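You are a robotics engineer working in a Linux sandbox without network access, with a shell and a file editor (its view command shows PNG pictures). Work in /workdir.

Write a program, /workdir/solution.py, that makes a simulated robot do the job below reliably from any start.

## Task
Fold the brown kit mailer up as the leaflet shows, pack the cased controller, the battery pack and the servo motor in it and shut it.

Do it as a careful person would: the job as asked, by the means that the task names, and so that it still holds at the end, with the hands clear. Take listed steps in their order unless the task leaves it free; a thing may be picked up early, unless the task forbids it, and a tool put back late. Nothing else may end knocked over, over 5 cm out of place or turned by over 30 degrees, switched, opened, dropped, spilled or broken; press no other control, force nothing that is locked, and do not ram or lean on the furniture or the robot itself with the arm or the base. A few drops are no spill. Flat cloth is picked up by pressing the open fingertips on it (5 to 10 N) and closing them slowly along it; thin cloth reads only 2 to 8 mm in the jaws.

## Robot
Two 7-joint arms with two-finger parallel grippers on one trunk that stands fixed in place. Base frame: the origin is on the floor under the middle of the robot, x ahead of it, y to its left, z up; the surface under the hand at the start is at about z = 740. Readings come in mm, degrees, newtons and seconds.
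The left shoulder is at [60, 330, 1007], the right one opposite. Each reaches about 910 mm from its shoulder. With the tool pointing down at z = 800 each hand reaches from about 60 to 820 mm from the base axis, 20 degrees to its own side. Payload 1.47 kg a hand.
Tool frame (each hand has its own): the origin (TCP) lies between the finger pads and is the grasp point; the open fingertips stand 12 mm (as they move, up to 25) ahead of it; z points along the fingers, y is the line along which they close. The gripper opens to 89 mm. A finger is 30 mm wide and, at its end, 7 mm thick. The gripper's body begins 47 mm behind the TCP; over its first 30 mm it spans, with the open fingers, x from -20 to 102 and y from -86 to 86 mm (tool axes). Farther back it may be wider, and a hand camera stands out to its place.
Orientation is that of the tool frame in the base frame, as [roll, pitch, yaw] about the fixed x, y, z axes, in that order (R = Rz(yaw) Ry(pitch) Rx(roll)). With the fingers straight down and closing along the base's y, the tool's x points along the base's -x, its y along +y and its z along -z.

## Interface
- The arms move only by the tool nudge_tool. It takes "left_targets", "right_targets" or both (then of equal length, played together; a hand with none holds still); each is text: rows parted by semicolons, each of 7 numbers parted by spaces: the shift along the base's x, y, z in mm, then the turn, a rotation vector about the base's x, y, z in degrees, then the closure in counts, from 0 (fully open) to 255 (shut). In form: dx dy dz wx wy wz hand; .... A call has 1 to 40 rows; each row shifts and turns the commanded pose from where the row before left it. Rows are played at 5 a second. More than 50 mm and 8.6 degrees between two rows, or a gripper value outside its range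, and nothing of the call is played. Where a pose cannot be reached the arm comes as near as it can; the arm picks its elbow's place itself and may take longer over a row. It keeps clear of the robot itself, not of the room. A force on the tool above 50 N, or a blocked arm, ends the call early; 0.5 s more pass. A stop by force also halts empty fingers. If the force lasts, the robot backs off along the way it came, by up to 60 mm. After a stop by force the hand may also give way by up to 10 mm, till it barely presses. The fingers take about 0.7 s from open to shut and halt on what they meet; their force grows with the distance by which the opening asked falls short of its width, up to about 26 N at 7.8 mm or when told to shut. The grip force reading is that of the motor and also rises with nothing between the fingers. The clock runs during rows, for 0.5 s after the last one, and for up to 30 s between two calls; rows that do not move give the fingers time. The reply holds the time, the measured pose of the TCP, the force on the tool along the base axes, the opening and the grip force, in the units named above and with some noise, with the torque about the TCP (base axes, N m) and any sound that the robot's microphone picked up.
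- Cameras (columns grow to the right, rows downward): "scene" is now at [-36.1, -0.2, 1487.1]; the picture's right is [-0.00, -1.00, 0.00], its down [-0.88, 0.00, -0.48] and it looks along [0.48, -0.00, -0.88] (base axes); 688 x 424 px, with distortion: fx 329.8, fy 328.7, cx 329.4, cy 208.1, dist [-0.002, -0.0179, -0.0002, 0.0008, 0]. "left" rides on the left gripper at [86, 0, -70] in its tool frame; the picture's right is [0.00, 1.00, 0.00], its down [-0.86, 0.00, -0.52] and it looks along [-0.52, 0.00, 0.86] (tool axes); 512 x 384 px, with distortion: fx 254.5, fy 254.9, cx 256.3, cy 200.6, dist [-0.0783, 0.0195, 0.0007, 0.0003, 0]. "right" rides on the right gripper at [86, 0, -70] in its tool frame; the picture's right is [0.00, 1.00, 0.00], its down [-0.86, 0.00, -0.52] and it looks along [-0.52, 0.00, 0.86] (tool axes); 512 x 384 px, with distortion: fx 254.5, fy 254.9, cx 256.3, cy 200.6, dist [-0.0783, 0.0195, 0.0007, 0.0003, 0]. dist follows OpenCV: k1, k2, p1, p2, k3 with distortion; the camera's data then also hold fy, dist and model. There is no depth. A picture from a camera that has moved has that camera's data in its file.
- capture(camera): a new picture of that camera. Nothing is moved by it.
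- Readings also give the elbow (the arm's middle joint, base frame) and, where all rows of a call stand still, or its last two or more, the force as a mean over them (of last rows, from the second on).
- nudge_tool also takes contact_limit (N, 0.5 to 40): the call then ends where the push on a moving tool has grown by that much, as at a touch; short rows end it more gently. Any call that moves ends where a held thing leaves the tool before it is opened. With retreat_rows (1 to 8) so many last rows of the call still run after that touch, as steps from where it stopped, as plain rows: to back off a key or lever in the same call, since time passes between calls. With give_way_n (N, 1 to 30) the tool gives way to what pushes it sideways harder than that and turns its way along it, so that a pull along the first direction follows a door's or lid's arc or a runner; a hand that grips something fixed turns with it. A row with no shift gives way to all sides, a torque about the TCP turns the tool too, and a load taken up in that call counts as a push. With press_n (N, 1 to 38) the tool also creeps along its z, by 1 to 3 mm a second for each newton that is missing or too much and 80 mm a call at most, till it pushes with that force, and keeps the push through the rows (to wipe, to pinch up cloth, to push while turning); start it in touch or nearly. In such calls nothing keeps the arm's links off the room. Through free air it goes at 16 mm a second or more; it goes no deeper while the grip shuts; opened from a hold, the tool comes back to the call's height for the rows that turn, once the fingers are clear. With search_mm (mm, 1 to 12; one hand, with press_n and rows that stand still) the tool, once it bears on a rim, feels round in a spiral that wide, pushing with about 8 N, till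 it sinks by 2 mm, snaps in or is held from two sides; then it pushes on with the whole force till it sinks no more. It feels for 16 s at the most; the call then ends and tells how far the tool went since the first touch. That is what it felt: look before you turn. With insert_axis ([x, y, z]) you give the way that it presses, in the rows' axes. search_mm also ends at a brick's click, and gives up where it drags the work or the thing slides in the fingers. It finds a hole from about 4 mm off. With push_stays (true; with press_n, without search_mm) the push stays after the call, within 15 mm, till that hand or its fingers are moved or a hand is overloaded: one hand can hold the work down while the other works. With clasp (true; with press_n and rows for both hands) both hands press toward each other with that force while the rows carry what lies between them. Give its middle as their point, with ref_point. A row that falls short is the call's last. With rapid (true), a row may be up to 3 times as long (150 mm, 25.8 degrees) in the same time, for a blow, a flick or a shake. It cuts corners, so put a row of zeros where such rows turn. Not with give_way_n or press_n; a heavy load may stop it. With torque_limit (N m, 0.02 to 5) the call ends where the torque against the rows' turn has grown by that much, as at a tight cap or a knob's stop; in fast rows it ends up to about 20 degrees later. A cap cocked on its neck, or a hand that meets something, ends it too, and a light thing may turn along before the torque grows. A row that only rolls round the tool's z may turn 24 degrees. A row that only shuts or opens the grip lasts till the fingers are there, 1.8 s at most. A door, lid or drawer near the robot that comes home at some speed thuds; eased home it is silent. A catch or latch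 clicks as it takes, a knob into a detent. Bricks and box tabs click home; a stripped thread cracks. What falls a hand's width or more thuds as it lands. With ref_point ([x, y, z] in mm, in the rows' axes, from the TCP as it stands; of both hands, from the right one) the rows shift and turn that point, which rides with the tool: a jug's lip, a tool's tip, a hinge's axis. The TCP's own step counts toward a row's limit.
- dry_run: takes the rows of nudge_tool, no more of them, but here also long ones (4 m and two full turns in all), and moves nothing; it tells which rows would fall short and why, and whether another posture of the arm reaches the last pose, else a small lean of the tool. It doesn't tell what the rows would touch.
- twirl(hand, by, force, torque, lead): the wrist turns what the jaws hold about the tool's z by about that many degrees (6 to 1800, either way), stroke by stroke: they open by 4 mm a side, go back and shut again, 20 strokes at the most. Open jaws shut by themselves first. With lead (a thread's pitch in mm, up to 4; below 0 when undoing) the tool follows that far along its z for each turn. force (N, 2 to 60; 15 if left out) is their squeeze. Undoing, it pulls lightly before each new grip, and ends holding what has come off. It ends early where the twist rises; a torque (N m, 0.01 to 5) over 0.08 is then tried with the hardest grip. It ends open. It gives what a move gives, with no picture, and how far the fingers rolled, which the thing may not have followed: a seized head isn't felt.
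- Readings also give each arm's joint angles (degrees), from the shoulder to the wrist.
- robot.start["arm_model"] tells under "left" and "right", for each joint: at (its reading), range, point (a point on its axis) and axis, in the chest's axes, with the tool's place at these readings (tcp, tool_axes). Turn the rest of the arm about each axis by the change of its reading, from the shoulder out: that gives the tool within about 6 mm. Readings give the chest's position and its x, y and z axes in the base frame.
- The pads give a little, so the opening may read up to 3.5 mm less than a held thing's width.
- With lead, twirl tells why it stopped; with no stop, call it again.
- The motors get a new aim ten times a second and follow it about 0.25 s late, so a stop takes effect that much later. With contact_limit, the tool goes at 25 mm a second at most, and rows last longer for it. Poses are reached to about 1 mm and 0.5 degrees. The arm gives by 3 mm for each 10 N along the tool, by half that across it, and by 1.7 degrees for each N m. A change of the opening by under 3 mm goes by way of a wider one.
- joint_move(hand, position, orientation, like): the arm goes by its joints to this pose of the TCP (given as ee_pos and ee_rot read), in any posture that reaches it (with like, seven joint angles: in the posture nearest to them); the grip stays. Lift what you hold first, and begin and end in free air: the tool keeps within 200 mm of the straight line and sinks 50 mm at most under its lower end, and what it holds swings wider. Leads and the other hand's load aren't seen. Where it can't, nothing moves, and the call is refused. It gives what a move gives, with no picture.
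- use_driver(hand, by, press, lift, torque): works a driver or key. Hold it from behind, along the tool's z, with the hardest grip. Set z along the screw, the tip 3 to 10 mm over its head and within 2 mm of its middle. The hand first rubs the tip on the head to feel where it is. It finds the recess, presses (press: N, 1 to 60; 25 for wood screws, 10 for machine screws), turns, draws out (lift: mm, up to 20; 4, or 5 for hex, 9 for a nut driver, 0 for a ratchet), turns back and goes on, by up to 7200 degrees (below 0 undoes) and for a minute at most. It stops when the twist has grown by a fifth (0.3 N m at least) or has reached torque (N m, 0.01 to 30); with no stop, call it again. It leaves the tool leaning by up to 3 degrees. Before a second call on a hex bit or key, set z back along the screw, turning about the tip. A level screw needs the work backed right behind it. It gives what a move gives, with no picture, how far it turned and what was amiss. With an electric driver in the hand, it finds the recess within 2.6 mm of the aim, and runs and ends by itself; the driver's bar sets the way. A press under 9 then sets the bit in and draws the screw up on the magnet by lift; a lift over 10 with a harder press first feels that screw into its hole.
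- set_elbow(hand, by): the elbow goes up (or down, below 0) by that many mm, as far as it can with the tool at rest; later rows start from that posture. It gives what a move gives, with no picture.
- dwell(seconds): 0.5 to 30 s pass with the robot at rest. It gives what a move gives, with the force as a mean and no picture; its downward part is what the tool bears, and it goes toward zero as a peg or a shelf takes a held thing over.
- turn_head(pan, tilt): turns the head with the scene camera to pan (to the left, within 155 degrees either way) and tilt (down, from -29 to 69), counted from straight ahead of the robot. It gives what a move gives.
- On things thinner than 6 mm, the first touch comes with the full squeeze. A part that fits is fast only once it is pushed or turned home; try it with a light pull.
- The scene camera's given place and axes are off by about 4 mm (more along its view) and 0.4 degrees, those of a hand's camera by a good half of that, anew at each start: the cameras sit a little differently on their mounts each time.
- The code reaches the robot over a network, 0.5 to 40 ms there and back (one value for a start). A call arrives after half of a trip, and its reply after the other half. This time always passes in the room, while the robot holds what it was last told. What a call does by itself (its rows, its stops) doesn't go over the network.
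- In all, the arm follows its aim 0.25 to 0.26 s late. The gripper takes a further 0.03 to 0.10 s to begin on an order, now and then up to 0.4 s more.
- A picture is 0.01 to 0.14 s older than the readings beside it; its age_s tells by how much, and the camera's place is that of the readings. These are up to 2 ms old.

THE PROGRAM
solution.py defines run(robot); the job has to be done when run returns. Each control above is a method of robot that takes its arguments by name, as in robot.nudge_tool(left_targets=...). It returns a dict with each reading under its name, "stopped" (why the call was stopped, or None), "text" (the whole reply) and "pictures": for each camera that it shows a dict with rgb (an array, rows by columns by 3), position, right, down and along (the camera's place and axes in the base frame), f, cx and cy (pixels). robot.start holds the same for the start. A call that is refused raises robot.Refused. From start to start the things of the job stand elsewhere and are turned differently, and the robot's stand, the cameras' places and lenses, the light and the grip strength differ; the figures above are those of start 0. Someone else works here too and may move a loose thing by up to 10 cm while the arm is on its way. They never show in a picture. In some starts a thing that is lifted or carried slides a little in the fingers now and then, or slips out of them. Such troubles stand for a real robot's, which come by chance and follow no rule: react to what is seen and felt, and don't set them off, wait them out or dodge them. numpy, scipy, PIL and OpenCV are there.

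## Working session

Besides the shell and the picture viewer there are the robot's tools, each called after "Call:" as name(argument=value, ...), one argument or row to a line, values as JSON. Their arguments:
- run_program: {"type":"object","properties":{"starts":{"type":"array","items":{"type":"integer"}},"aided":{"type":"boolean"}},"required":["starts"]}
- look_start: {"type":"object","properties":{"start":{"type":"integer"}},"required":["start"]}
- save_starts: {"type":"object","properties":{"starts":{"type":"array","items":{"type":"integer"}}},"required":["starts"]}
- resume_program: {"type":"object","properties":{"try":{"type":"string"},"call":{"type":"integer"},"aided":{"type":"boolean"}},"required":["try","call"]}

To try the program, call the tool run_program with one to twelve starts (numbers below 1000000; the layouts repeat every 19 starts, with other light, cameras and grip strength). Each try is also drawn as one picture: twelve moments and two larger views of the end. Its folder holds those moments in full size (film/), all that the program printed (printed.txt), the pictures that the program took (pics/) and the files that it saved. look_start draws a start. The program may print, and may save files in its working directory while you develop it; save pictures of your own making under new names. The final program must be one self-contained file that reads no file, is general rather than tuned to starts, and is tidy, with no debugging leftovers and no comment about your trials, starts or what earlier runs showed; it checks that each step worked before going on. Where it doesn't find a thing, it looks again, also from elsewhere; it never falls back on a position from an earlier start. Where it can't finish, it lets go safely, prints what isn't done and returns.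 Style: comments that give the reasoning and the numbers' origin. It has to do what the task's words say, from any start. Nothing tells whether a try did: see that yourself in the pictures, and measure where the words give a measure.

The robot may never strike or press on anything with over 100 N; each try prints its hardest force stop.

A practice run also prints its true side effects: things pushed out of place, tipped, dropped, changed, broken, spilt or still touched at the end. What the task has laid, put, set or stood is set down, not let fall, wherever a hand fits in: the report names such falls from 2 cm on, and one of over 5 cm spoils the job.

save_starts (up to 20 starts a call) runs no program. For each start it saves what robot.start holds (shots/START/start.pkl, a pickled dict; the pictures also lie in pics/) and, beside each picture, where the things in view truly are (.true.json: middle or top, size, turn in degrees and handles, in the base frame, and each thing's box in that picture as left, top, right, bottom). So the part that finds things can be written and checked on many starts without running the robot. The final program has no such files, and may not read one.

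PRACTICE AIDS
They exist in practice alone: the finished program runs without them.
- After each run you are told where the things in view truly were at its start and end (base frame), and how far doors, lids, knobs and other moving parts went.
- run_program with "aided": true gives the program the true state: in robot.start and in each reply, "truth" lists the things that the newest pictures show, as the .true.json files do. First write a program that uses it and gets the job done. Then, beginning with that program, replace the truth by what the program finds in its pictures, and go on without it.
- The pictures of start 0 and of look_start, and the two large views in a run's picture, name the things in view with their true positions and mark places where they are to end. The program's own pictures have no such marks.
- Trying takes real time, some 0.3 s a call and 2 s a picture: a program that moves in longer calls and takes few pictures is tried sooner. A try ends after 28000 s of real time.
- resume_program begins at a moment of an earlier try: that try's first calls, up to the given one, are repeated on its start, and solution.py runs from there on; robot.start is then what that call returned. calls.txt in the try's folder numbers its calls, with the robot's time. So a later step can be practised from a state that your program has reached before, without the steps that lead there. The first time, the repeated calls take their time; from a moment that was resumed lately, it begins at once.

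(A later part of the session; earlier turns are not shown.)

Call:
run_program(
  starts=[0],
  aided=true,
)

```text
start 0: the program ran to its end; ended at 30 s after 31 calls; force stops 0; side effects: none; picture: runs/002_start0/film.png
truly, at the start (base frame, mm): brown kit mailer middle [328.0, 77.0, 741.0], turned -92.0 degrees; cased controller middle [285.0, -394.0, 749.0], turned 126.0 degrees; brown kit mailer inside top [332.0, 76.0, 743.0], turned -92.0 degrees; battery pack middle [404.0, 343.0, 748.0], turned -171.0 degrees; servo motor middle [507.0, 344.0, 750.0], turned -96.0 degrees; brown kit mailer right back ear middle [411.0, -51.0, 742.0], turned to 0.0 degrees (shut 90.0, open 0.0); brown kit mailer right lid wing middle [500.0, -45.0, 741.0], turned to 0.0 degrees (shut 90.0, open 0.0); brown kit mailer right outer wall middle [323.0, -59.0, 742.0], turned to 0.0 degrees (shut 90.0, open 0.0); brown kit mailer right wall top middle [322.0, -95.0, 742.0], turned to 0.0 degrees (shut 90.0, open 0.0); brown kit mailer right inner wall middle [321.0, -130.0, 742.0], turned to 0.0 degrees (shut 90.0, open 0.0); brown kit mailer left inner wall middle [335.0, 284.0, 742.0], turned to 0.0 degrees (shut 90.0, open 0.0); brown kit mailer left wall top middle [333.0, 248.0, 742.0], turned to 0.0 degrees (shut 90.0, open 0.0); brown kit mailer lid middle [504.0, 71.0, 741.0], turned to -0.0 degrees (shut 90.0, open 0.0); brown kit mailer back wall middle [417.0, 74.0, 741.0], turned to -0.0 degrees (shut 90.0, open 0.0); brown kit mailer left outer wall middle [332.0, 213.0, 741.0], turned to 0.0 degrees (shut 90.0, open 0.0); brown kit mailer left back ear middle [419.0, 199.0, 741.0], turned to 0.0 degrees (shut 90.0, open 0.0)
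truly, at the end (base frame, mm): brown kit mailer middle [328.0, 77.0, 741.0], turned -92.0 degrees; cased controller middle [285.0, -394.0, 749.0], turned 126.0 degrees; brown kit mailer inside top [332.0, 76.0, 743.0], turned -92.0 degrees; battery pack middle [404.0, 343.0, 748.0], turned -171.0 degrees; servo motor middle [507.0, 344.0, 750.0], turned -96.0 degrees; brown kit mailer right back ear middle [411.0, -51.0, 742.0], turned to 0.0 degrees (shut 90.0, open 0.0); brown kit mailer back wall middle [417.0, 74.0, 741.0], turned to -0.0 degrees (shut 90.0, open 0.0); brown kit mailer right outer wall middle [323.0, -59.0, 742.0], turned to 0.0 degrees (shut 90.0, open 0.0); brown kit mailer right wall top middle [322.0, -95.0, 742.0], turned to 0.0 degrees (shut 90.0, open 0.0); brown kit mailer right lid wing middle [500.0, -45.0, 741.0], turned to 0.0 degrees (shut 90.0, open 0.0); brown kit mailer right inner wall middle [321.0, -130.0, 742.0], turned to 0.0 degrees (shut 90.0, open 0.0); brown kit mailer lid middle [504.0, 71.0, 741.0], turned to -0.0 degrees (shut 90.0, open 0.0); brown kit mailer left back ear middle [419.0, 199.0, 741.0], turned to 0.0 degrees (shut 90.0, open 0.0); brown kit mailer left lid wing middle [508.0, 187.0, 741.0], turned to 0.0 degrees (shut 90.0, open 0.0); brown kit mailer left outer wall middle [332.0, 213.0, 741.0], turned to 0.0 degrees (shut 90.0, open 0.0); brown kit mailer right front ear middle [236.0, -45.0, 741.0], turned to 0.0 degrees (shut 90.0, open 0.0)
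truly, parts that move: brown kit mailer right back ear turns from 90 (shut) to 0 (open) degrees: 0 at the start, 0 to 0 on the way, 0 at the end; brown kit mailer right lid wing turns from 90 (shut) to 0 (open) degrees: 0 at the start, 0 to 0 on the way, 0 at the end; brown kit mailer right outer wall turns from 90 (shut) to 0 (open) degrees: 0 at the start, 0 to 0 on the way, 0 at the end; brown kit mailer right wall top turns from 90 (shut) to 0 (open) degrees: 0 at the start, 0 to 0 on the way, 0 at the end; brown kit mailer right inner wall turns from 90 (shut) to 0 (open) degrees: 0 at the start, 0 to 0 on the way, 0 at the end; brown kit mailer left inner wall turns from 90 (shut) to 0 (open) degrees: 0 at the start, 0 to 0 on the way, 0 at the end; brown kit mailer left wall top turns from 90 (shut) to 0 (open) degrees: 0 at the start, 0 to 0 on the way, 0 at the end; brown kit mailer lid turns from 90 (shut) to 0 (open) degrees: -0 at the start, -0 to -0 on the way, -0 at the end

left_finger_force: 0.1
left_joint angles: [-68.2, 117.5, 107.5, 140.5, -82.6, 82.9, -175.3]
left_elbow: [206.2, 557.4, 887.0]
right_ee_pos: [407.6, -79.6, 904.0]
right_ee_rot: [179.8, -0.1, -94.0]
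right_ft_force: [0.0, 0.8, 0.1]
right_ft_torque: [0.0, 0.01, 0.03]
right_gripper_width: 89.0
right_finger_force: 0.0
right_joint angles: [157.4, -115.5, -51.0, 123.6, -93.4, 135.5, -175.5]
right_elbow: [332.9, -400.1, 911.3]
right hand out of reach, approached as far as the arm can: row 12 (row 12: joint 2, 7 at its end (1 is at the shoulder); short by 2.0 mm and 4.0 degrees)
right joints allow a turn about the tool's z of: [350.0, 0.0]
chest position: [-0.2, -0.1, 1007.0]
chest axes: [[1.0, 0.0, 0.0001], [0.0, 1.0, 0.0], [-0.0001, 0.0, 1.0]]
head pan, tilt: [-0.2, 61.2]
t: 28.5
left_ee_pos: [429.8, 104.9, 920.2]
left_ee_rot: [-161.9, 37.3, 121.5]
left_ft_force: [0.3, -0.3, 0.4]
left_mean force: [0.13, 0.18, 0.06]
left_ft_torque: [0.05, -0.01, -0.01]
left_gripper_width: 88.7
left_finger_force: 0.0
left_joint angles: [-68.1, 117.5, 107.5, 140.5, -82.6, 82.8, -175.3]
left_elbow: [206.2, 557.4, 887.0]
right_ee_pos: [407.5, -79.5, 904.0]
right_ee_rot: [179.8, -0.2, -94.0]
right_ft_force: [0.1, 0.1, -0.9]
right_mean force: [0.04, 0.03, 0.07]
right_ft_torque: [-0.03, 0.0, -0.02]
right_gripper_width: 43.9
right_finger_force: 0.1
right_joint angles: [157.4, -115.4, -51.0, 123.6, -93.3, 135.5, -175.5]
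right_elbow: [332.9, -400.1, 911.3]
right joints allow a turn about the tool's z of: [350.0, 0.0]
chest position: [-0.2, -0.1, 1007.0]
chest axes: [[1.0, 0.0, 0.0], [0.0, 1.0, 0.0], [0.0, 0.0, 1.0]]
head pan, tilt: [-0.2, 61.2]
t: 30.4
left_ee_pos: [429.8, 104.9, 920.2]
left_ee_rot: [-161.9, 37.3, 121.5]
left_ft_force: [-0.3, 0.9, -0.5]
left_mean force: [0.07, 0.07, -0.12]
left_ft_torque: [0.03, 0.01, -0.02]
left_gripper_width: 88.7
left_finger_force: 0.0
left_joint angles: [-68.1, 117.5, 107.5, 140.5, -82.6, 82.8, -175.3]
left_elbow: [206.2, 557.4, 887.0]
right_ee_pos: [407.5, -79.5, 904.0]
right_ee_rot: [179.9, -0.2, -94.0]
right_ft_force: [1.1, 0.4, -0.2]
right_mean force: [0.0, -0.13, 0.14]
right_ft_torque: [-0.05, 0.02, 0.0]
right_gripper_width: 0.1
right_finger_force: 16.7
right_joint angles: [157.4, -115.4, -51.0, 123.6, -93.3, 135.5, -175.5]
right_elbow: [332.9, -400.1, 911.3]
right joints allow a turn about the tool's z of: [350.0, 0.0]
chest position: [-0.2, -0.1, 1007.0]
chest axes: [[1.0, 0.0, 0.0], [0.0, 1.0, 0.0], [0.0, 0.0, 1.0]]
head pan, tilt: [-0.2, 61.2]
```

```bash
cd /workdir/runs/002_start0; ls . pics film; head -c 6000 printed.txt; grep -n "reach\|short" printed.txt; cat calls.txt | cut -c1-150 | head -8
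```

```text
.:
calls.txt
film
film.png
pics
printed.txt
solution.py

film:
00_0s.png
01_0s.png
02_6s.png
03_6s.png
04_11s.png
05_11s.png
06_17s.png
07_17s.png
08_27s.png
09_27s.png
10_30s.png
11_30s.png

pics:
000_left.json
000_left.png
000_right.json
000_right.png
000_scene.json
000_scene.png
002_right.json
002_right.png
004_right.json
004_right.png
006_right.json
006_right.png
009_right.json
009_right.png
011_right.json
011_right.png
015_left.json
015_left.png
017_left.json
017_left.png
019_left.json
019_left.png
021_left.json
021_left.png
024_left.json
024_left.png
026_left.json
026_left.png
028_left.json
028_left.png
031_left.json
031_left.png
033_left.json
033_left.png
035_left.json
035_left.png
['Refused', 'start']
t: 1.6
left_ee_pos: [377.1, 267.9, 1081.6]
left_ee_rot: [180.0, 0.0, -180.0]
left_ft_force: [-0.4, -0.6, 0.4]
left_ft_torque: [-0.02, -0.01, 0.0]
left_gripper_width: 88.7
left_finger_force: 0.1
left_joint angles: [45.6, -34.1, -24.7, 125.6, -13.6, 86.1, -154.3]
left_elbow: [-11.0, 437.4, 1279.7]
right_ee_pos: [558.3, -29.8, 930.8]
right_ee_rot: [180.0, 40.1, 179.8]
right_ft_force: [0.6, 0.0, 0.3]
right_ft_torque: [0.02, 0.03, -0.02]
right_gripper_width: 89.0
right_finger_force: 0.0
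right_joint angles: [30.0, 9.0, 4.1, 123.2, -60.9, 25.1, -94.5]
right_elbow: [142.4, -281.8, 1287.9]
right joints allow a turn about the tool's z of: [270.0, -80.0]
chest position: [-0.3, -0.1, 1007.0]
chest axes: [[1.0, 0.0, 0.0001], [0.0, 1.0, 0.0], [-0.0001, 0.0, 1.0]]
head pan, tilt: [-0.2, 61.2]
dict_keys(['stopped', 'text', 't', 'left_ee_pos', 'left_ee_rot', 'left_ft_force', 'left_ft_torque', 'left_gripper_width', 'left_finger_force', 'left_joint angles', 'left_elbow', 'right_ee_pos', 'right_ee_rot', 'right_ft_force', 'right_ft_torque', 'right_gripper_width', 'right_finger_force', 'right_joint angles', 'right_elbow', "right joints allow a turn about the tool's z of", 'chest position', 'chest axes', 'head pan, tilt', 'truth', 'pictures']) dict_keys([])
dict_keys(['stopped', 'text', 'taken', 'truth', 'pictures']) taken
t: 3.1
left_ee_pos: [377.2, 268.0, 1081.6]
left_ee_rot: [180.0, 0.0, -180.0]
left_ft_force: [0.0, 0.6, 0.2]
left_ft_torque: [-0.02, -0.01, -0.04]
left_gripper_width: 88.7
left_finger_force: 0.0
left_joint angles: [45.6, -34.1, -24.7, 125.6, -13.6, 86.1, -154.3]
left_elbow: [-11.0, 437.4, 1279.7]
right_ee_pos: [705.7, 79.9, 958.7]
right_ee_rot: [-179.6, 44.9, -179.8]
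right_ft_force: [-0.3, -0.5, 0.1]
right_ft_torque: [0.02, 0.02, 0.01]
right_gripper_width: 89.0
right_finger_force: 0.0
right_joint angles: [32.2, 39.4, 6.8, 77.1, -53.6, 37.0, -107.3]
right_elbow: [246.2, -204.6, 1201.2]
right joints allow a turn about the tool's z of: [340.0, -70.0]
chest position: [-0.2, -0.1, 1007.0]
chest axes: [[1.0, 0.0, 0.0], [0.0, 1.0, 0.0], [0.0, 0.0, 1.0]]
head pan, tilt: [-0.2, 61.2]
t: 4.4
left_ee_pos: [377.3, 268.0, 1081.5]
left_ee_rot: [180.0, 0.0, -179.9]
left_ft_force: [-0.2, 0.0, 0.2]
left_ft_torque: [-0.01, 0.01, -0.06]
left_gripper_width: 88.7
left_finger_force: 0.1
left_joint angles: [45.6, -34.1, -24.8, 125.6, -13.6, 86.1, -154.3]
left_elbow: [-11.0, 437.4, 1279.7]
right_ee_pos: [678.3, 80.0, 848.7]
right_ee_rot: [-179.6, 45.0, -179.8]
right_ft_force: [-0.2, 0.1, -0.4]
right_ft_torque: [0.01, -0.05, 0.04]
right_gripper_width: 89.0
right_finger_force: 0.0
right_joint angles: [37.1, 44.2, -0.2, 85.0, -65.6, 27.9, -89.1]
right_elbow: [250.8, -182.8, 1178.8]
right joints allow a turn about the tool's z of: [340.0, -90.0]
chest position: [-0.2, -0.1, 1007.0]
chest axes: [[1.0, 0.0, 0.0], [0.0, 1.0, 0.0], [0.0, 0.0, 1.0]]
head pan, tilt: [-0.2, 61.2]
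t: 6.1
left_ee_pos: [377.3, 267.7, 1081.6]
left_ee_rot: [180.0, 0.0, -180.0]
left_ft_force: [-0.8, 0.0, 0.0]
left_ft_torque: [0.0, 0.0, -0.01]
left_gripper_width: 88.7
left_finger_force: 0.0
left_joint angles: [45.6, -34.1, -24.8, 125.6, -13.6, 86.1, -154.3]
left_elbow: [-11.0, 437.4, 1279.7]
right_ee_pos: [707.2, -79.4, 957.8]
right_ee_rot: [-179.7, 45.0, -179.8]
right_ft_force: [-0.1, 0.2, -0.4]
right_ft_torque: [0.05, 0.0, 0.0]
right_gripper_width: 89.0
right_finger_force: 0.1
right_joint angles: [19.3, 23.9, 2.8, 102.3, -57.2, 19.4, -109.5]
right_elbow: [215.1, -271.0, 1253.1]
right joints allow a turn about the tool's z of: [360.0, -70.0]
chest position: [-0.2, -0.2, 1007.0]
chest axes: [[1.0, -0.0001, 0.0], [0.0001, 1.0, 0.0001], [0.0, -0.0001, 1.0]]
head pan, tilt: [-0.2, 61.2]
t: 7.4
left_ee_pos: [377.3, 267.9, 1081.5]
left_ee_rot: [180.0, 0.0, -179.9]
left_ft_force: [-0.4, 0.2, -0.1]
left_ft_torque: [-0.01, -0.01, -0.03]
left_gripper_width: 88.7
left_finger_force: 0.0
left_joint angles: [45.6, -34.1, -24.8, 125.6, -13.6, 86.1, -154.3]
left_elbow: [-11.0, 437.4, 1279.7]
right_ee_pos: [677.8, -81.0, 848.8]
right_ee_rot: [-179.7, 45.1, -179.8]
right_ft_force: [-0.4, -0.6, 0.2]
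right_ft_torque: [0.0, 0.0, 0.0]
right_gripper_width: 89.0
right_finger_force: 0.1
right_joint angles: [30.3, 31.5, -11.1, 105.6, -83.8, 10.5, -77.5]
right_elbow: [235.8, -238.3, 1231.8]
right joints allow a turn about the tool's z of: [360.0, -100.0]
chest position: [-0.2, -0.1, 1007.0]
chest axes: [[1.0, 0.0, 0.0], [0.0, 1.0, 0.0], [0.0, 0.0, 1.0]]
head pan, tilt: [-0.2, 61.2]
t: 11.3
left_ee_pos: [249.2, 74.5, 950.1]
left_ee_rot: [179.8, -31.0, -179.9]
left_ft_force: [-1.0, 0.0, 1.0]
left_ft_torque: [0.02, -0.04, -0.05]
left_gripper_width: 88.7
left_finger_force: 0.1
left_joint angles: [58.2, -9.7, -18.0, 130.4, 16.9, 83.4, -144.4]
left_elbow: [76.6, 340.0, 1304.6]
right_ee_pos: [449.1, -199.6, 998.4]
right_ee_rot: [179.8, 0.2, -179.7]
right_ft_force: [-0.2, 0.6, 0.4]
right_ft_torque: [0.01, -0.05, -0.03]
right_gripper_width: 89.0
right_finger_force: 0.1
right_joint angles: [5.9, -12.8, 11.6, 125.0, 2.9, 67.4, -164.2]
right_elbow: [43.0, -320.8, 1300.4]
left joints allow a turn about the tool's z of: [30.0, -320.0]
chest position: [-0.3, -0.1, 1007.0]
chest axes: [[1.0, 0.0, 0.0001], [0.0, 1.0, 0.0], [-0.0001, 0.0, 1.0]]
head pan, tilt: [-0.2, 61.2]
[{"name": "brown kit mailer", "centre": [328.0, 77.0, 741.0], "size": [206.0, 113.0, 3.0], "yaw": -92.0, "tilt": 0, "foot_top_z": [740.0, 743.0]}, {"name": "cased controller", "centre": [285.0, -394.0, 749.0], "size": [72.0, 46.0, 18.0], "yaw": 126.0, "tilt": 0, "foot_top_z": [740.0, 758.0]}, {"name": "brown kit mailer inside", "top": [332.0, 76.0, 743.0], "size": [162.0, 86.0], "yaw": -92.0}, {"name": "battery pack", "centre": [404.0, 343.0, 748.0], "size": [56.0, 52.0, 17.0], "yaw": -171.0, "tilt": 0, "foot_top_z": [740.0, 757.0]}, {"name": "servo motor", "centre": [507.0, 344.0, 750.0], "size": [54.0, 43.0, 20.0], "yaw":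 -96.0, "tilt": 0, "foot_top_z": [740.0, 760.0]}, {"name": "brown kit mailer front246:left hand out of reach, approached as far as the arm can: row 12 (row 12: joint 2, 7 at its end (1 is at the shoulder); short by 9.0 mm and 6.0 degrees)
277:right hand out of reach, approached as far as the arm can: row 12 (row 12: joint 2, 7 at its end (1 is at the shoulder); short by 2.0 mm and 4.0 degrees)
1 1.6 s nudge_tool
2 1.6 s capture
3 3.1 s nudge_tool
4 3.1 s capture
5 4.4 s nudge_tool
6 4.5 s capture
7 6.1 s nudge_tool
8 6.2 s capture
```

View /workdir/runs/002_start0/film.png

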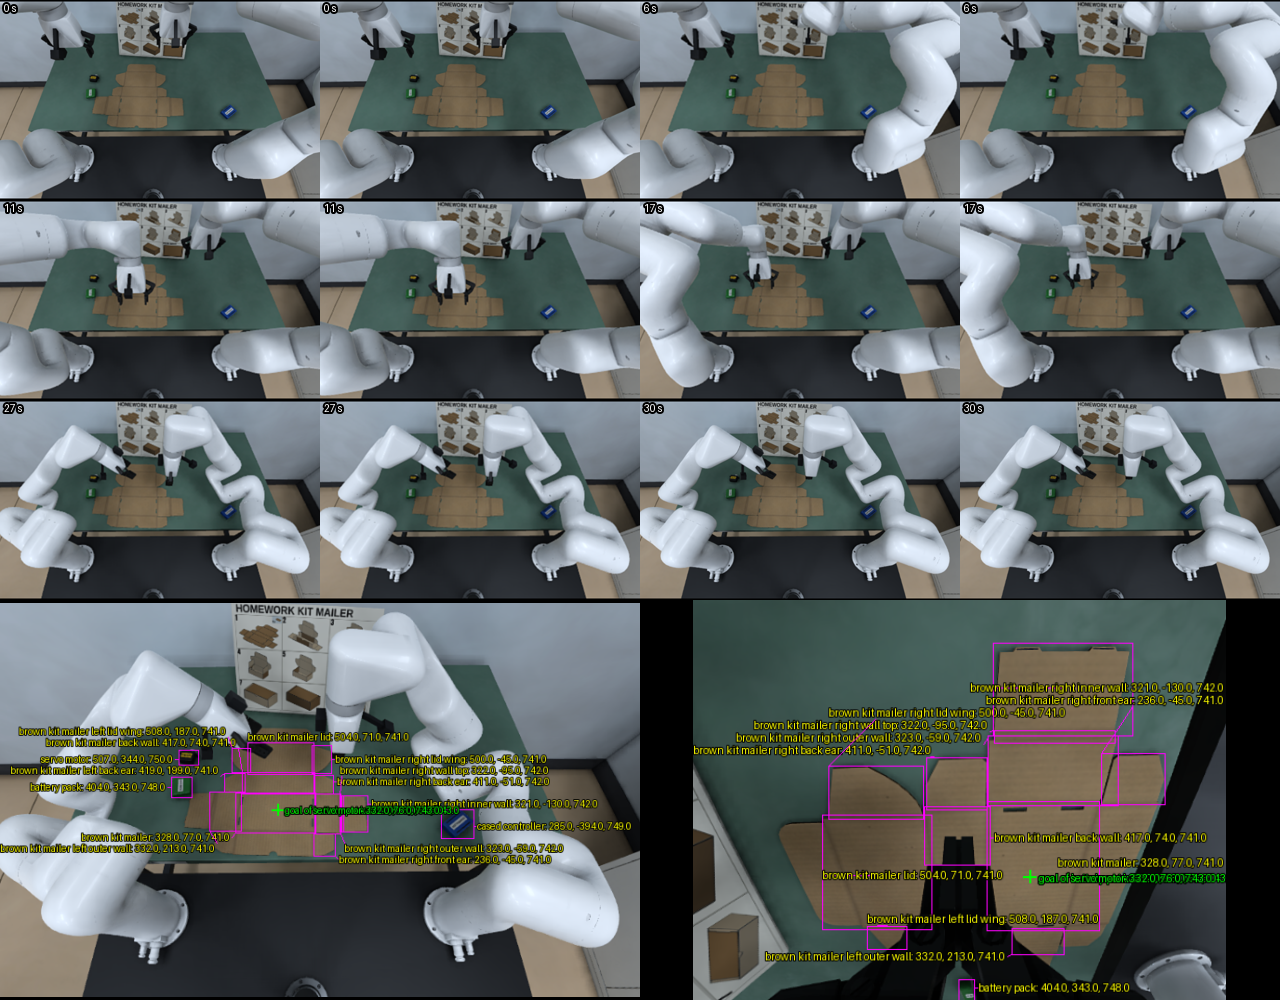

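```bash
cd /workdir/runs/002_start0/pics; python3 - <<'E'
import cv2,numpy as np
def L(n,rot=True):
    a=cv2.imread(n+'.png'); 
    a=a[::-1,::-1] if rot else a
    return cv2.resize(a,None,fx=1.7,fy=1.7,interpolation=cv2.INTER_CUBIC)
cv2.imwrite('/tmp/l.png',np.vstack([np.hstack([L('004_right'),L('009_right')]),np.hstack([L('006_right'),L('011_right')])]))
E
```

```text
(no output)
```

View /tmp/l.png

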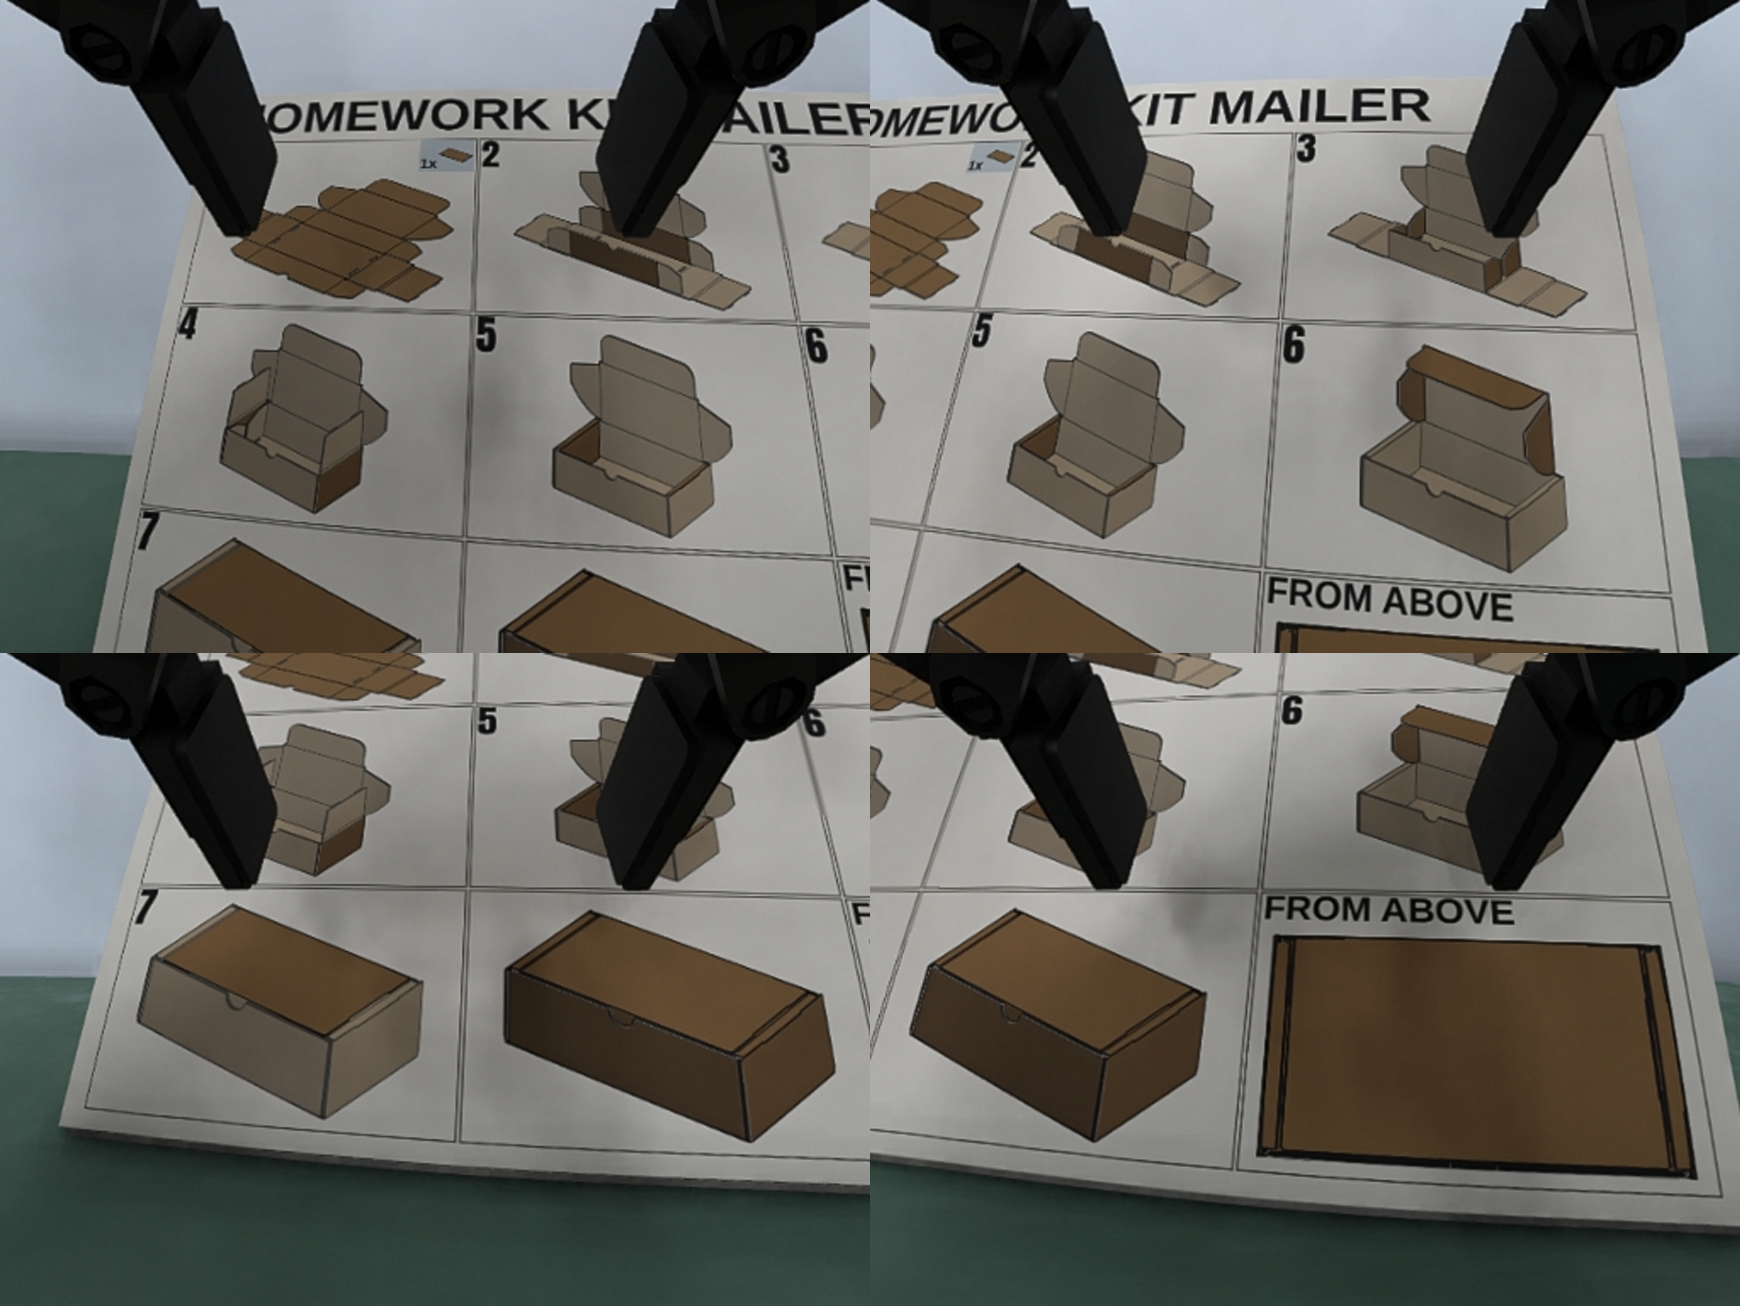

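```bash
cd /workdir/runs/002_start0/pics; cat > /workdir/dev/mont.py <<'E'
#!/usr/bin/env python3
# usage: mont.py out cols scale files...   (hand pictures are turned by 180 deg)
import cv2,numpy as np,sys,os
out,cols,sc=sys.argv[1],int(sys.argv[2]),float(sys.argv[3]); ims=[]
for f in sys.argv[4:]:
    a=cv2.imread(f)
    if 'left' in os.path.basename(f) or 'right' in os.path.basename(f): a=a[::-1,::-1]
    a=cv2.resize(a,None,fx=sc,fy=sc,interpolation=cv2.INTER_CUBIC if sc>1 else cv2.INTER_AREA)
    a=(255*(a/255.)**0.75).astype('uint8')
    cv2.putText(a,os.path.basename(f)[:-4],(3,14),0,0.5,(0,255,255),1); ims.append(a)
H=max(a.shape[0] for a in ims); W=max(a.shape[1] for a in ims)
ims=[cv2.copyMakeBorder(a,0,H-a.shape[0],0,W-a.shape[1],0) for a in ims]
while len(ims)%cols: ims.append(ims[0]*0)
cv2.imwrite(out,np.vstack([np.hstack(ims[i:i+cols]) for i in range(0,len(ims),cols)]))
E
chmod +x /workdir/dev/mont.py; /workdir/dev/mont.py /tmp/l.png 3 1.1 015_left.png 017_left.png 019_left.png 021_left.png 024_left.png 026_left.png 028_left.png 031_left.png 035_left.png
cd /workdir; python3 - <<'E'
import json,glob,numpy as np,collections
acc=collections.defaultdict(list)
sets=[]
for s in range(19):
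    T={}
    for f in glob.glob(f'shots/{s}/pics/*.true.json'):
        for t in json.load(open(f))['things']: T[t['name']]=t
    sets.append(T)
for l in open('runs/002_start0/printed.txt'):
    if l.startswith('[{'): sets.append({t['name']:t for t in json.loads(l)})
for T in sets:
    m=T['brown kit mailer']; c=np.array(m['centre']); a=np.radians(m['yaw']+90)
    L=T.get('brown kit mailer left inner wall');R=T.get('brown kit mailer right inner wall')
    if L and R:
        d=np.array(L['centre'])-R['centre']+np.array(L['pivot'])-R['pivot']+np.array(L['handles'][0])-R['handles'][0]; a=np.arctan2(-d[0],d[1])
    M=np.array([[np.cos(a),np.sin(a),0],[-np.sin(a),np.cos(a),0],[0,0,1]]); c[2]=740
    for n,t in T.items():
        if 'pivot' in t:
            acc[n].append(np.r_[M@(t['centre']-c),M@(t['pivot']-c),M@(t['handles'][0]-c) if 'handles' in t else [0,0,0],t['now'],t['shut_open']])
np.set_printoptions(precision=1,suppress=True,linewidth=200)
for n,v in sorted(acc.items()): print(n[17:].ljust(18),len(v),np.mean(v,0),np.array(v)[:,9].min(),np.array(v)[:,9].max())
E
```

```text
back wall          17 [89.2 -0.1  1.  56.3 -0.   1.   0.   0.   0.   0.  90.   0. ] -0.0 -0.0
front wall         11 [-88.7  -0.    1.  -56.7   0.    1.    0.    0.    0.    0.   90.    0. ] -0.0 -0.0
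left back ear      14 [ 87.6 125.    1.   89.8  99.6   1.   83.7 144.3   1.    0.   90.    0. ] 0.0 0.0
left front ear     9 [-87.5 125.2   1.  -89.7  99.8   1.  -83.6 144.4   1.    0.   90.    0. ] -0.0 -0.0
left inner wall    13 [ -0.1 207.    1.1  -0.1 175.1   1.1  -0.1 231.6   1.1   0.   90.    0. ] 0.0 0.0
left lid wing      8 [176.4 115.9   1.  174.8  91.9   1.  187.7 139.8   1.    0.   90.    0. ] 0.0 0.0
left outer wall    18 [ -0.1 135.9   1.   -0.1 103.3   1.    0.    0.    0.    0.   90.    0. ] 0.0 0.0
left wall top      15 [ -0.2 171.8   1.2  -0.2 168.2   1.2   0.    0.    0.    0.   90.    0. ] 0.0 0.0
lid                12 [176.3  -0.1   1.  121.6  -0.1   1.    0.    0.    0.    0.   90.    0. ] -0.0 -0.0
right back ear     20 [  87.5 -125.2    1.1   89.7 -100.     1.    83.6 -144.4    1.1    0.    90.     0. ] 0.0 0.0
right front ear    16 [ -87.7 -124.9    1.   -89.9  -99.9    1.   -83.9 -144.4    1.     0.    90.     0. ] 0.0 0.0
right inner wall   20 [  -0.  -207.1    1.1   -0.1 -175.2    1.1   -0.2 -231.5    1.1    0.    90.     0. ] 0.0 0.0
right lid wing     13 [ 176.3 -116.2    1.   174.6  -92.2    1.   187.6 -140.1    1.     0.    90.     0. ] 0.0 0.0
right outer wall   21 [  -0.  -135.9    1.1   -0.2 -103.4    1.     0.     0.     0.     0.    90.     0. ] 0.0 0.0
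right wall top     20 [  -0.1 -171.8    1.1   -0.1 -168.4    1.1    0.     0.     0.     0.    90.     0. ] 0.0 0.0
tuck flap          4 [259.9  -0.1   1.  231.2   0.1   1.  281.2  -0.4   1.    0.   90.    0. ] -0.0 -0.0
```

View /tmp/l.png

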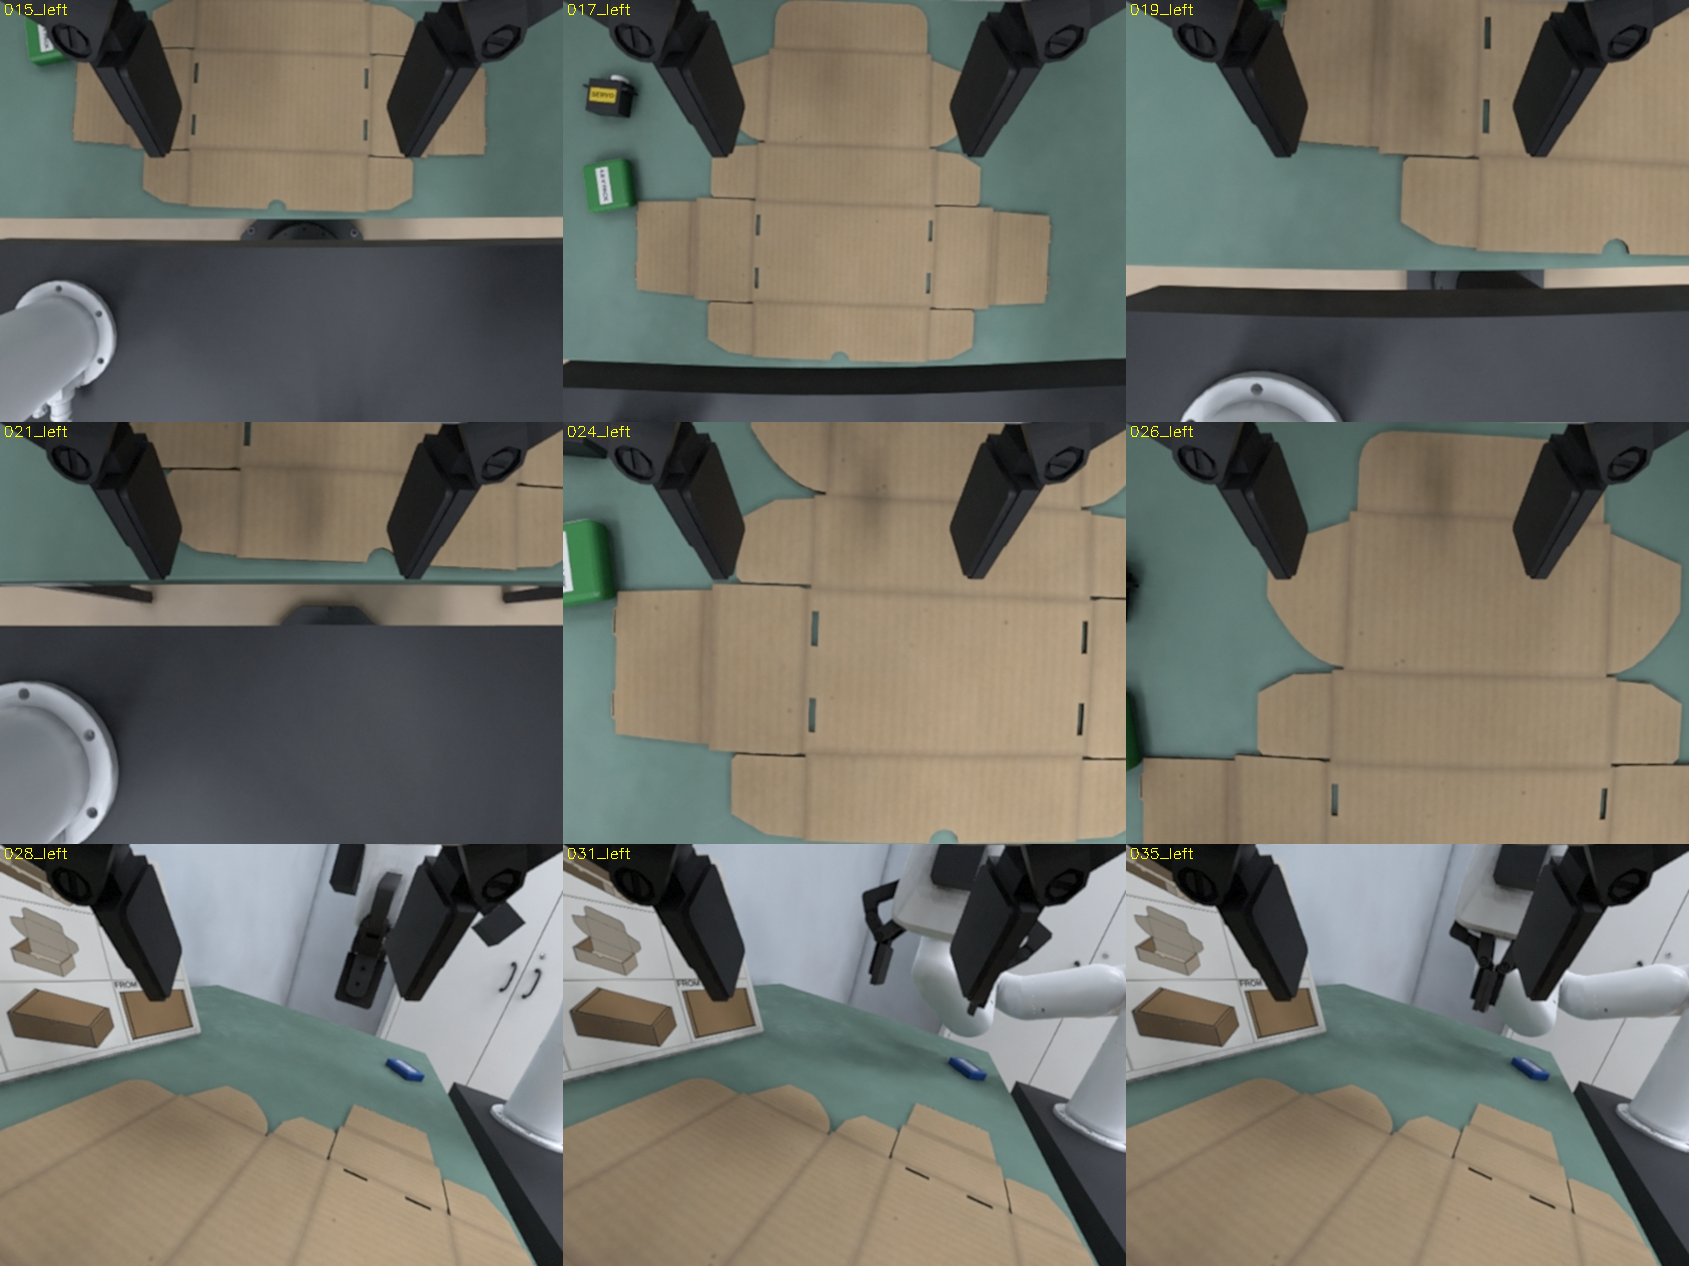

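```bash
cd /workdir
cat > dev/lib1.py <<'E'
import numpy as np, cv2, json, pickle
from scipy.spatial.transform import Rotation as Rot
np.set_printoptions(precision=1,suppress=True,linewidth=200)
def Rm(rpy): return Rot.from_euler('xyz',rpy,degrees=True).as_matrix()
def rv(*v): return Rot.from_rotvec(np.array(v,float).ravel(),degrees=True).as_matrix()
DOWN=np.diag([-1.,1,-1])
HANDS=('left','right')
def V(*a): return np.array(a,float)
def tip_ahead(w):
    y=w/2+26.0-35.0
    return 59.1+np.sqrt(55.0**2-y*y)+61-150
SH={'front wall':'F','back wall':'B','lid':'lid','tuck flap':'tk','left front ear':'lfe','right front ear':'rfe','left back ear':'lbe','right back ear':'rbe','left outer wall':'lo','left wall top':'lt','left inner wall':'li','right outer wall':'ro','right wall top':'rt','right inner wall':'ri','left lid wing':'lw','right lid wing':'rw'}
class Bot:
    """poses: (tip position in box frame, R in box frame, opening mm)"""
    def __init__(s,robot):
        s.r=robot; s.last=robot.start; s.p={};s.R={};s.w={}
        for h in HANDS: s.sync(h); s.w[h]=s.last[h+'_gripper_width'] if s.last[h+'_finger_force']<5 else 0
        s.frame()
    def frame(s):
        for t in s.last['truth']:
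            if t['name']=='brown kit mailer':
                s.o=V(*t['centre'][:2],740); s.B=rv(0,0,(t['yaw']+180)%180-90)
    def sync(s,h):
        s.p[h]=np.array(s.last[h+'_ee_pos'],float); s.R[h]=Rm(s.last[h+'_ee_rot'])
    def tip(s,h):
        R=Rm(s.last[h+'_ee_rot']); p=s.last[h+'_ee_pos']+R[:,2]*tip_ahead(s.last[h+'_gripper_width'])
        return s.B.T@(p-s.o)
    def cur(s,h):
        return s.B.T@(s.p[h]+s.R[h][:,2]*tip_ahead(s.w[h])-s.o), s.B.T@s.R[h], s.w[h]
    def F(s,h): return s.B.T@np.array(s.last.get(h+'_mean force',s.last[h+'_ft_force']))
    def angles(s,r=None):
        r=r or s.last
        T={t['name']:t for t in r.get('truth',[])}
        o=' '.join('%s=%.0f'%(v,T['brown kit mailer '+k]['now']) for k,v in SH.items() if 'brown kit mailer '+k in T and abs(T['brown kit mailer '+k]['now'])>.5)
        m=T.get('brown kit mailer')
        return o+(' box %s %.0f t%s'%(V(*m['centre']),m['yaw']+90,m['tilt']) if m else '')
    def log(s,tag,hs=HANDS):
        x=[l for l in s.last['text'].split('\n') if 'reach' in l or 'sound' in l or 'click' in l or 'heard' in l]
        print('%s t%.0f'%(tag,s.last['t']),*['%s %s F%s w%.1f'%(h[0],s.tip(h),s.F(h),s.last[h+'_gripper_width']) for h in hs],'|',s.angles(),s.last['stopped'] or '',*x)
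    def go(s,tag=None,v=40,wait=0,kw={},**tg):
        tg={h:(t if isinstance(t,list) else [t]) for h,t in tg.items()}
        rows={h:[] for h in tg}
        for i in range(max(map(len,tg.values()))):
            a={h:s.cur(h) for h in tg}; b={h:t[min(i,len(t)-1)] for h,t in tg.items()}
            b={h:tuple(a[h][k] if b[h][k] is None else b[h][k] for k in range(3)) for h in tg}
            W={h:Rot.from_matrix(b[h][1]@a[h][1].T).as_rotvec(degrees=True) for h in tg}
            N=int(np.ceil(max(1,*[max(np.linalg.norm(b[h][0]-a[h][0])/v,np.linalg.norm(W[h])/8) for h in tg])-1e-6))
            for k in range(1,N+1):
                for h in tg:
                    u=k/N; R=s.B@rv(W[h]*u)@a[h][1]; w=a[h][2]+(b[h][2]-a[h][2])*u
                    p=s.o+s.B@(a[h][0]+(b[h][0]-a[h][0])*u)-R[:,2]*tip_ahead(w)
                    rows[h].append([*(p-s.p[h]),*Rot.from_matrix(R@s.R[h].T).as_rotvec(degrees=True),np.clip(round(255*(1-w/89)),0,255)])
                    s.p[h],s.R[h],s.w[h]=p,R,w
        for h in tg: rows[h]+=[[0]*6+[rows[h][-1][6]]]*wait
        n=len(rows[h])
        for i in range(0,n,40):
            s.last=s.r.nudge_tool(**{h+'_targets':';'.join(' '.join('%.3f'%x for x in r[:6])+' %d'%r[6] for r in rows[h][i:i+40]) for h in tg},**kw)
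            if s.last['stopped']:
                for h in tg: s.sync(h)
                break
            for h in tg:
                if h+' hand out of reach' in s.last['text']: s.sync(h)
        if tag is not None or s.last['stopped']: s.log(tag)
        return s.last
    def turn(s,**yaws):
        # from the default attitude through the wrist's range
        s.go(**{h:[(None,rv(0,0,y*k/4)@DOWN,None) for k in range(1,5)] for h,y in yaws.items()})
    def snap(s,*cams):
        for c in cams or ('scene',): r=s.r.capture(camera=c)
        print('   snap',s.angles(r))
def att(yaw,lean=0,to=0):
    """fingers down, turned by yaw; the body leans by lean deg toward azimuth to"""
    return rv(-np.sin(np.radians(to))*lean,np.cos(np.radians(to))*lean,0)@rv(0,0,yaw)@DOWN
E
cat > dev/e1.py <<'E'
def run(robot):
    b=Bot(robot)
    b.go('up',left=(V(0,200,230),None,0),right=(V(-50,-200,230),None,0))
    b.turn(left=270,right=-270); print(b.last['left_joint angles'],b.last['right_joint angles'])
    b.snap('scene','left','right')
    RL=att(270,25,90); RR=att(-270)
    b.go('above',left=(V(20,85,20),RL,0),right=(V(-135,-40,20),RR,0),wait=2)
    b.snap('scene','right')
    b.go('touchL',left=(V(20,85,-5),RL,0),v=1,kw=dict(contact_limit=4))
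    b.go('still',left=(None,None,0),wait=3)
    b.go('press',left=(b.cur('left')[0]-V(0,0,2),None,0),wait=3)
    b.go('touchR',right=(V(-135,-40,-5),RR,0),v=1,kw=dict(contact_limit=3))
    b.go('still',right=(None,None,0),wait=3)
    z=b.tip('right')[2]
    for dz in (0.3,0.6,0.9): b.go('z',right=(V(-135,-40,z+dz),RR,0),wait=3)
    for x in (-130,-129,-128,-127,-126.5): b.go('x',right=(V(x,-40,z+.9),RR,0),wait=3)
    for a in (3,6,10,15,20,30,40):
        r=63.0; c,s_=np.cos(np.radians(a)),np.sin(np.radians(a))
        b.go('a%d'%a,right=(V(-56.5-7-r*c,-40,z+.9+r*s_),RR,0),wait=3,v=3)
    b.snap('scene','right','left')
E
cat dev/lib1.py dev/e1.py > solution.py
```

```text
(no output)
```

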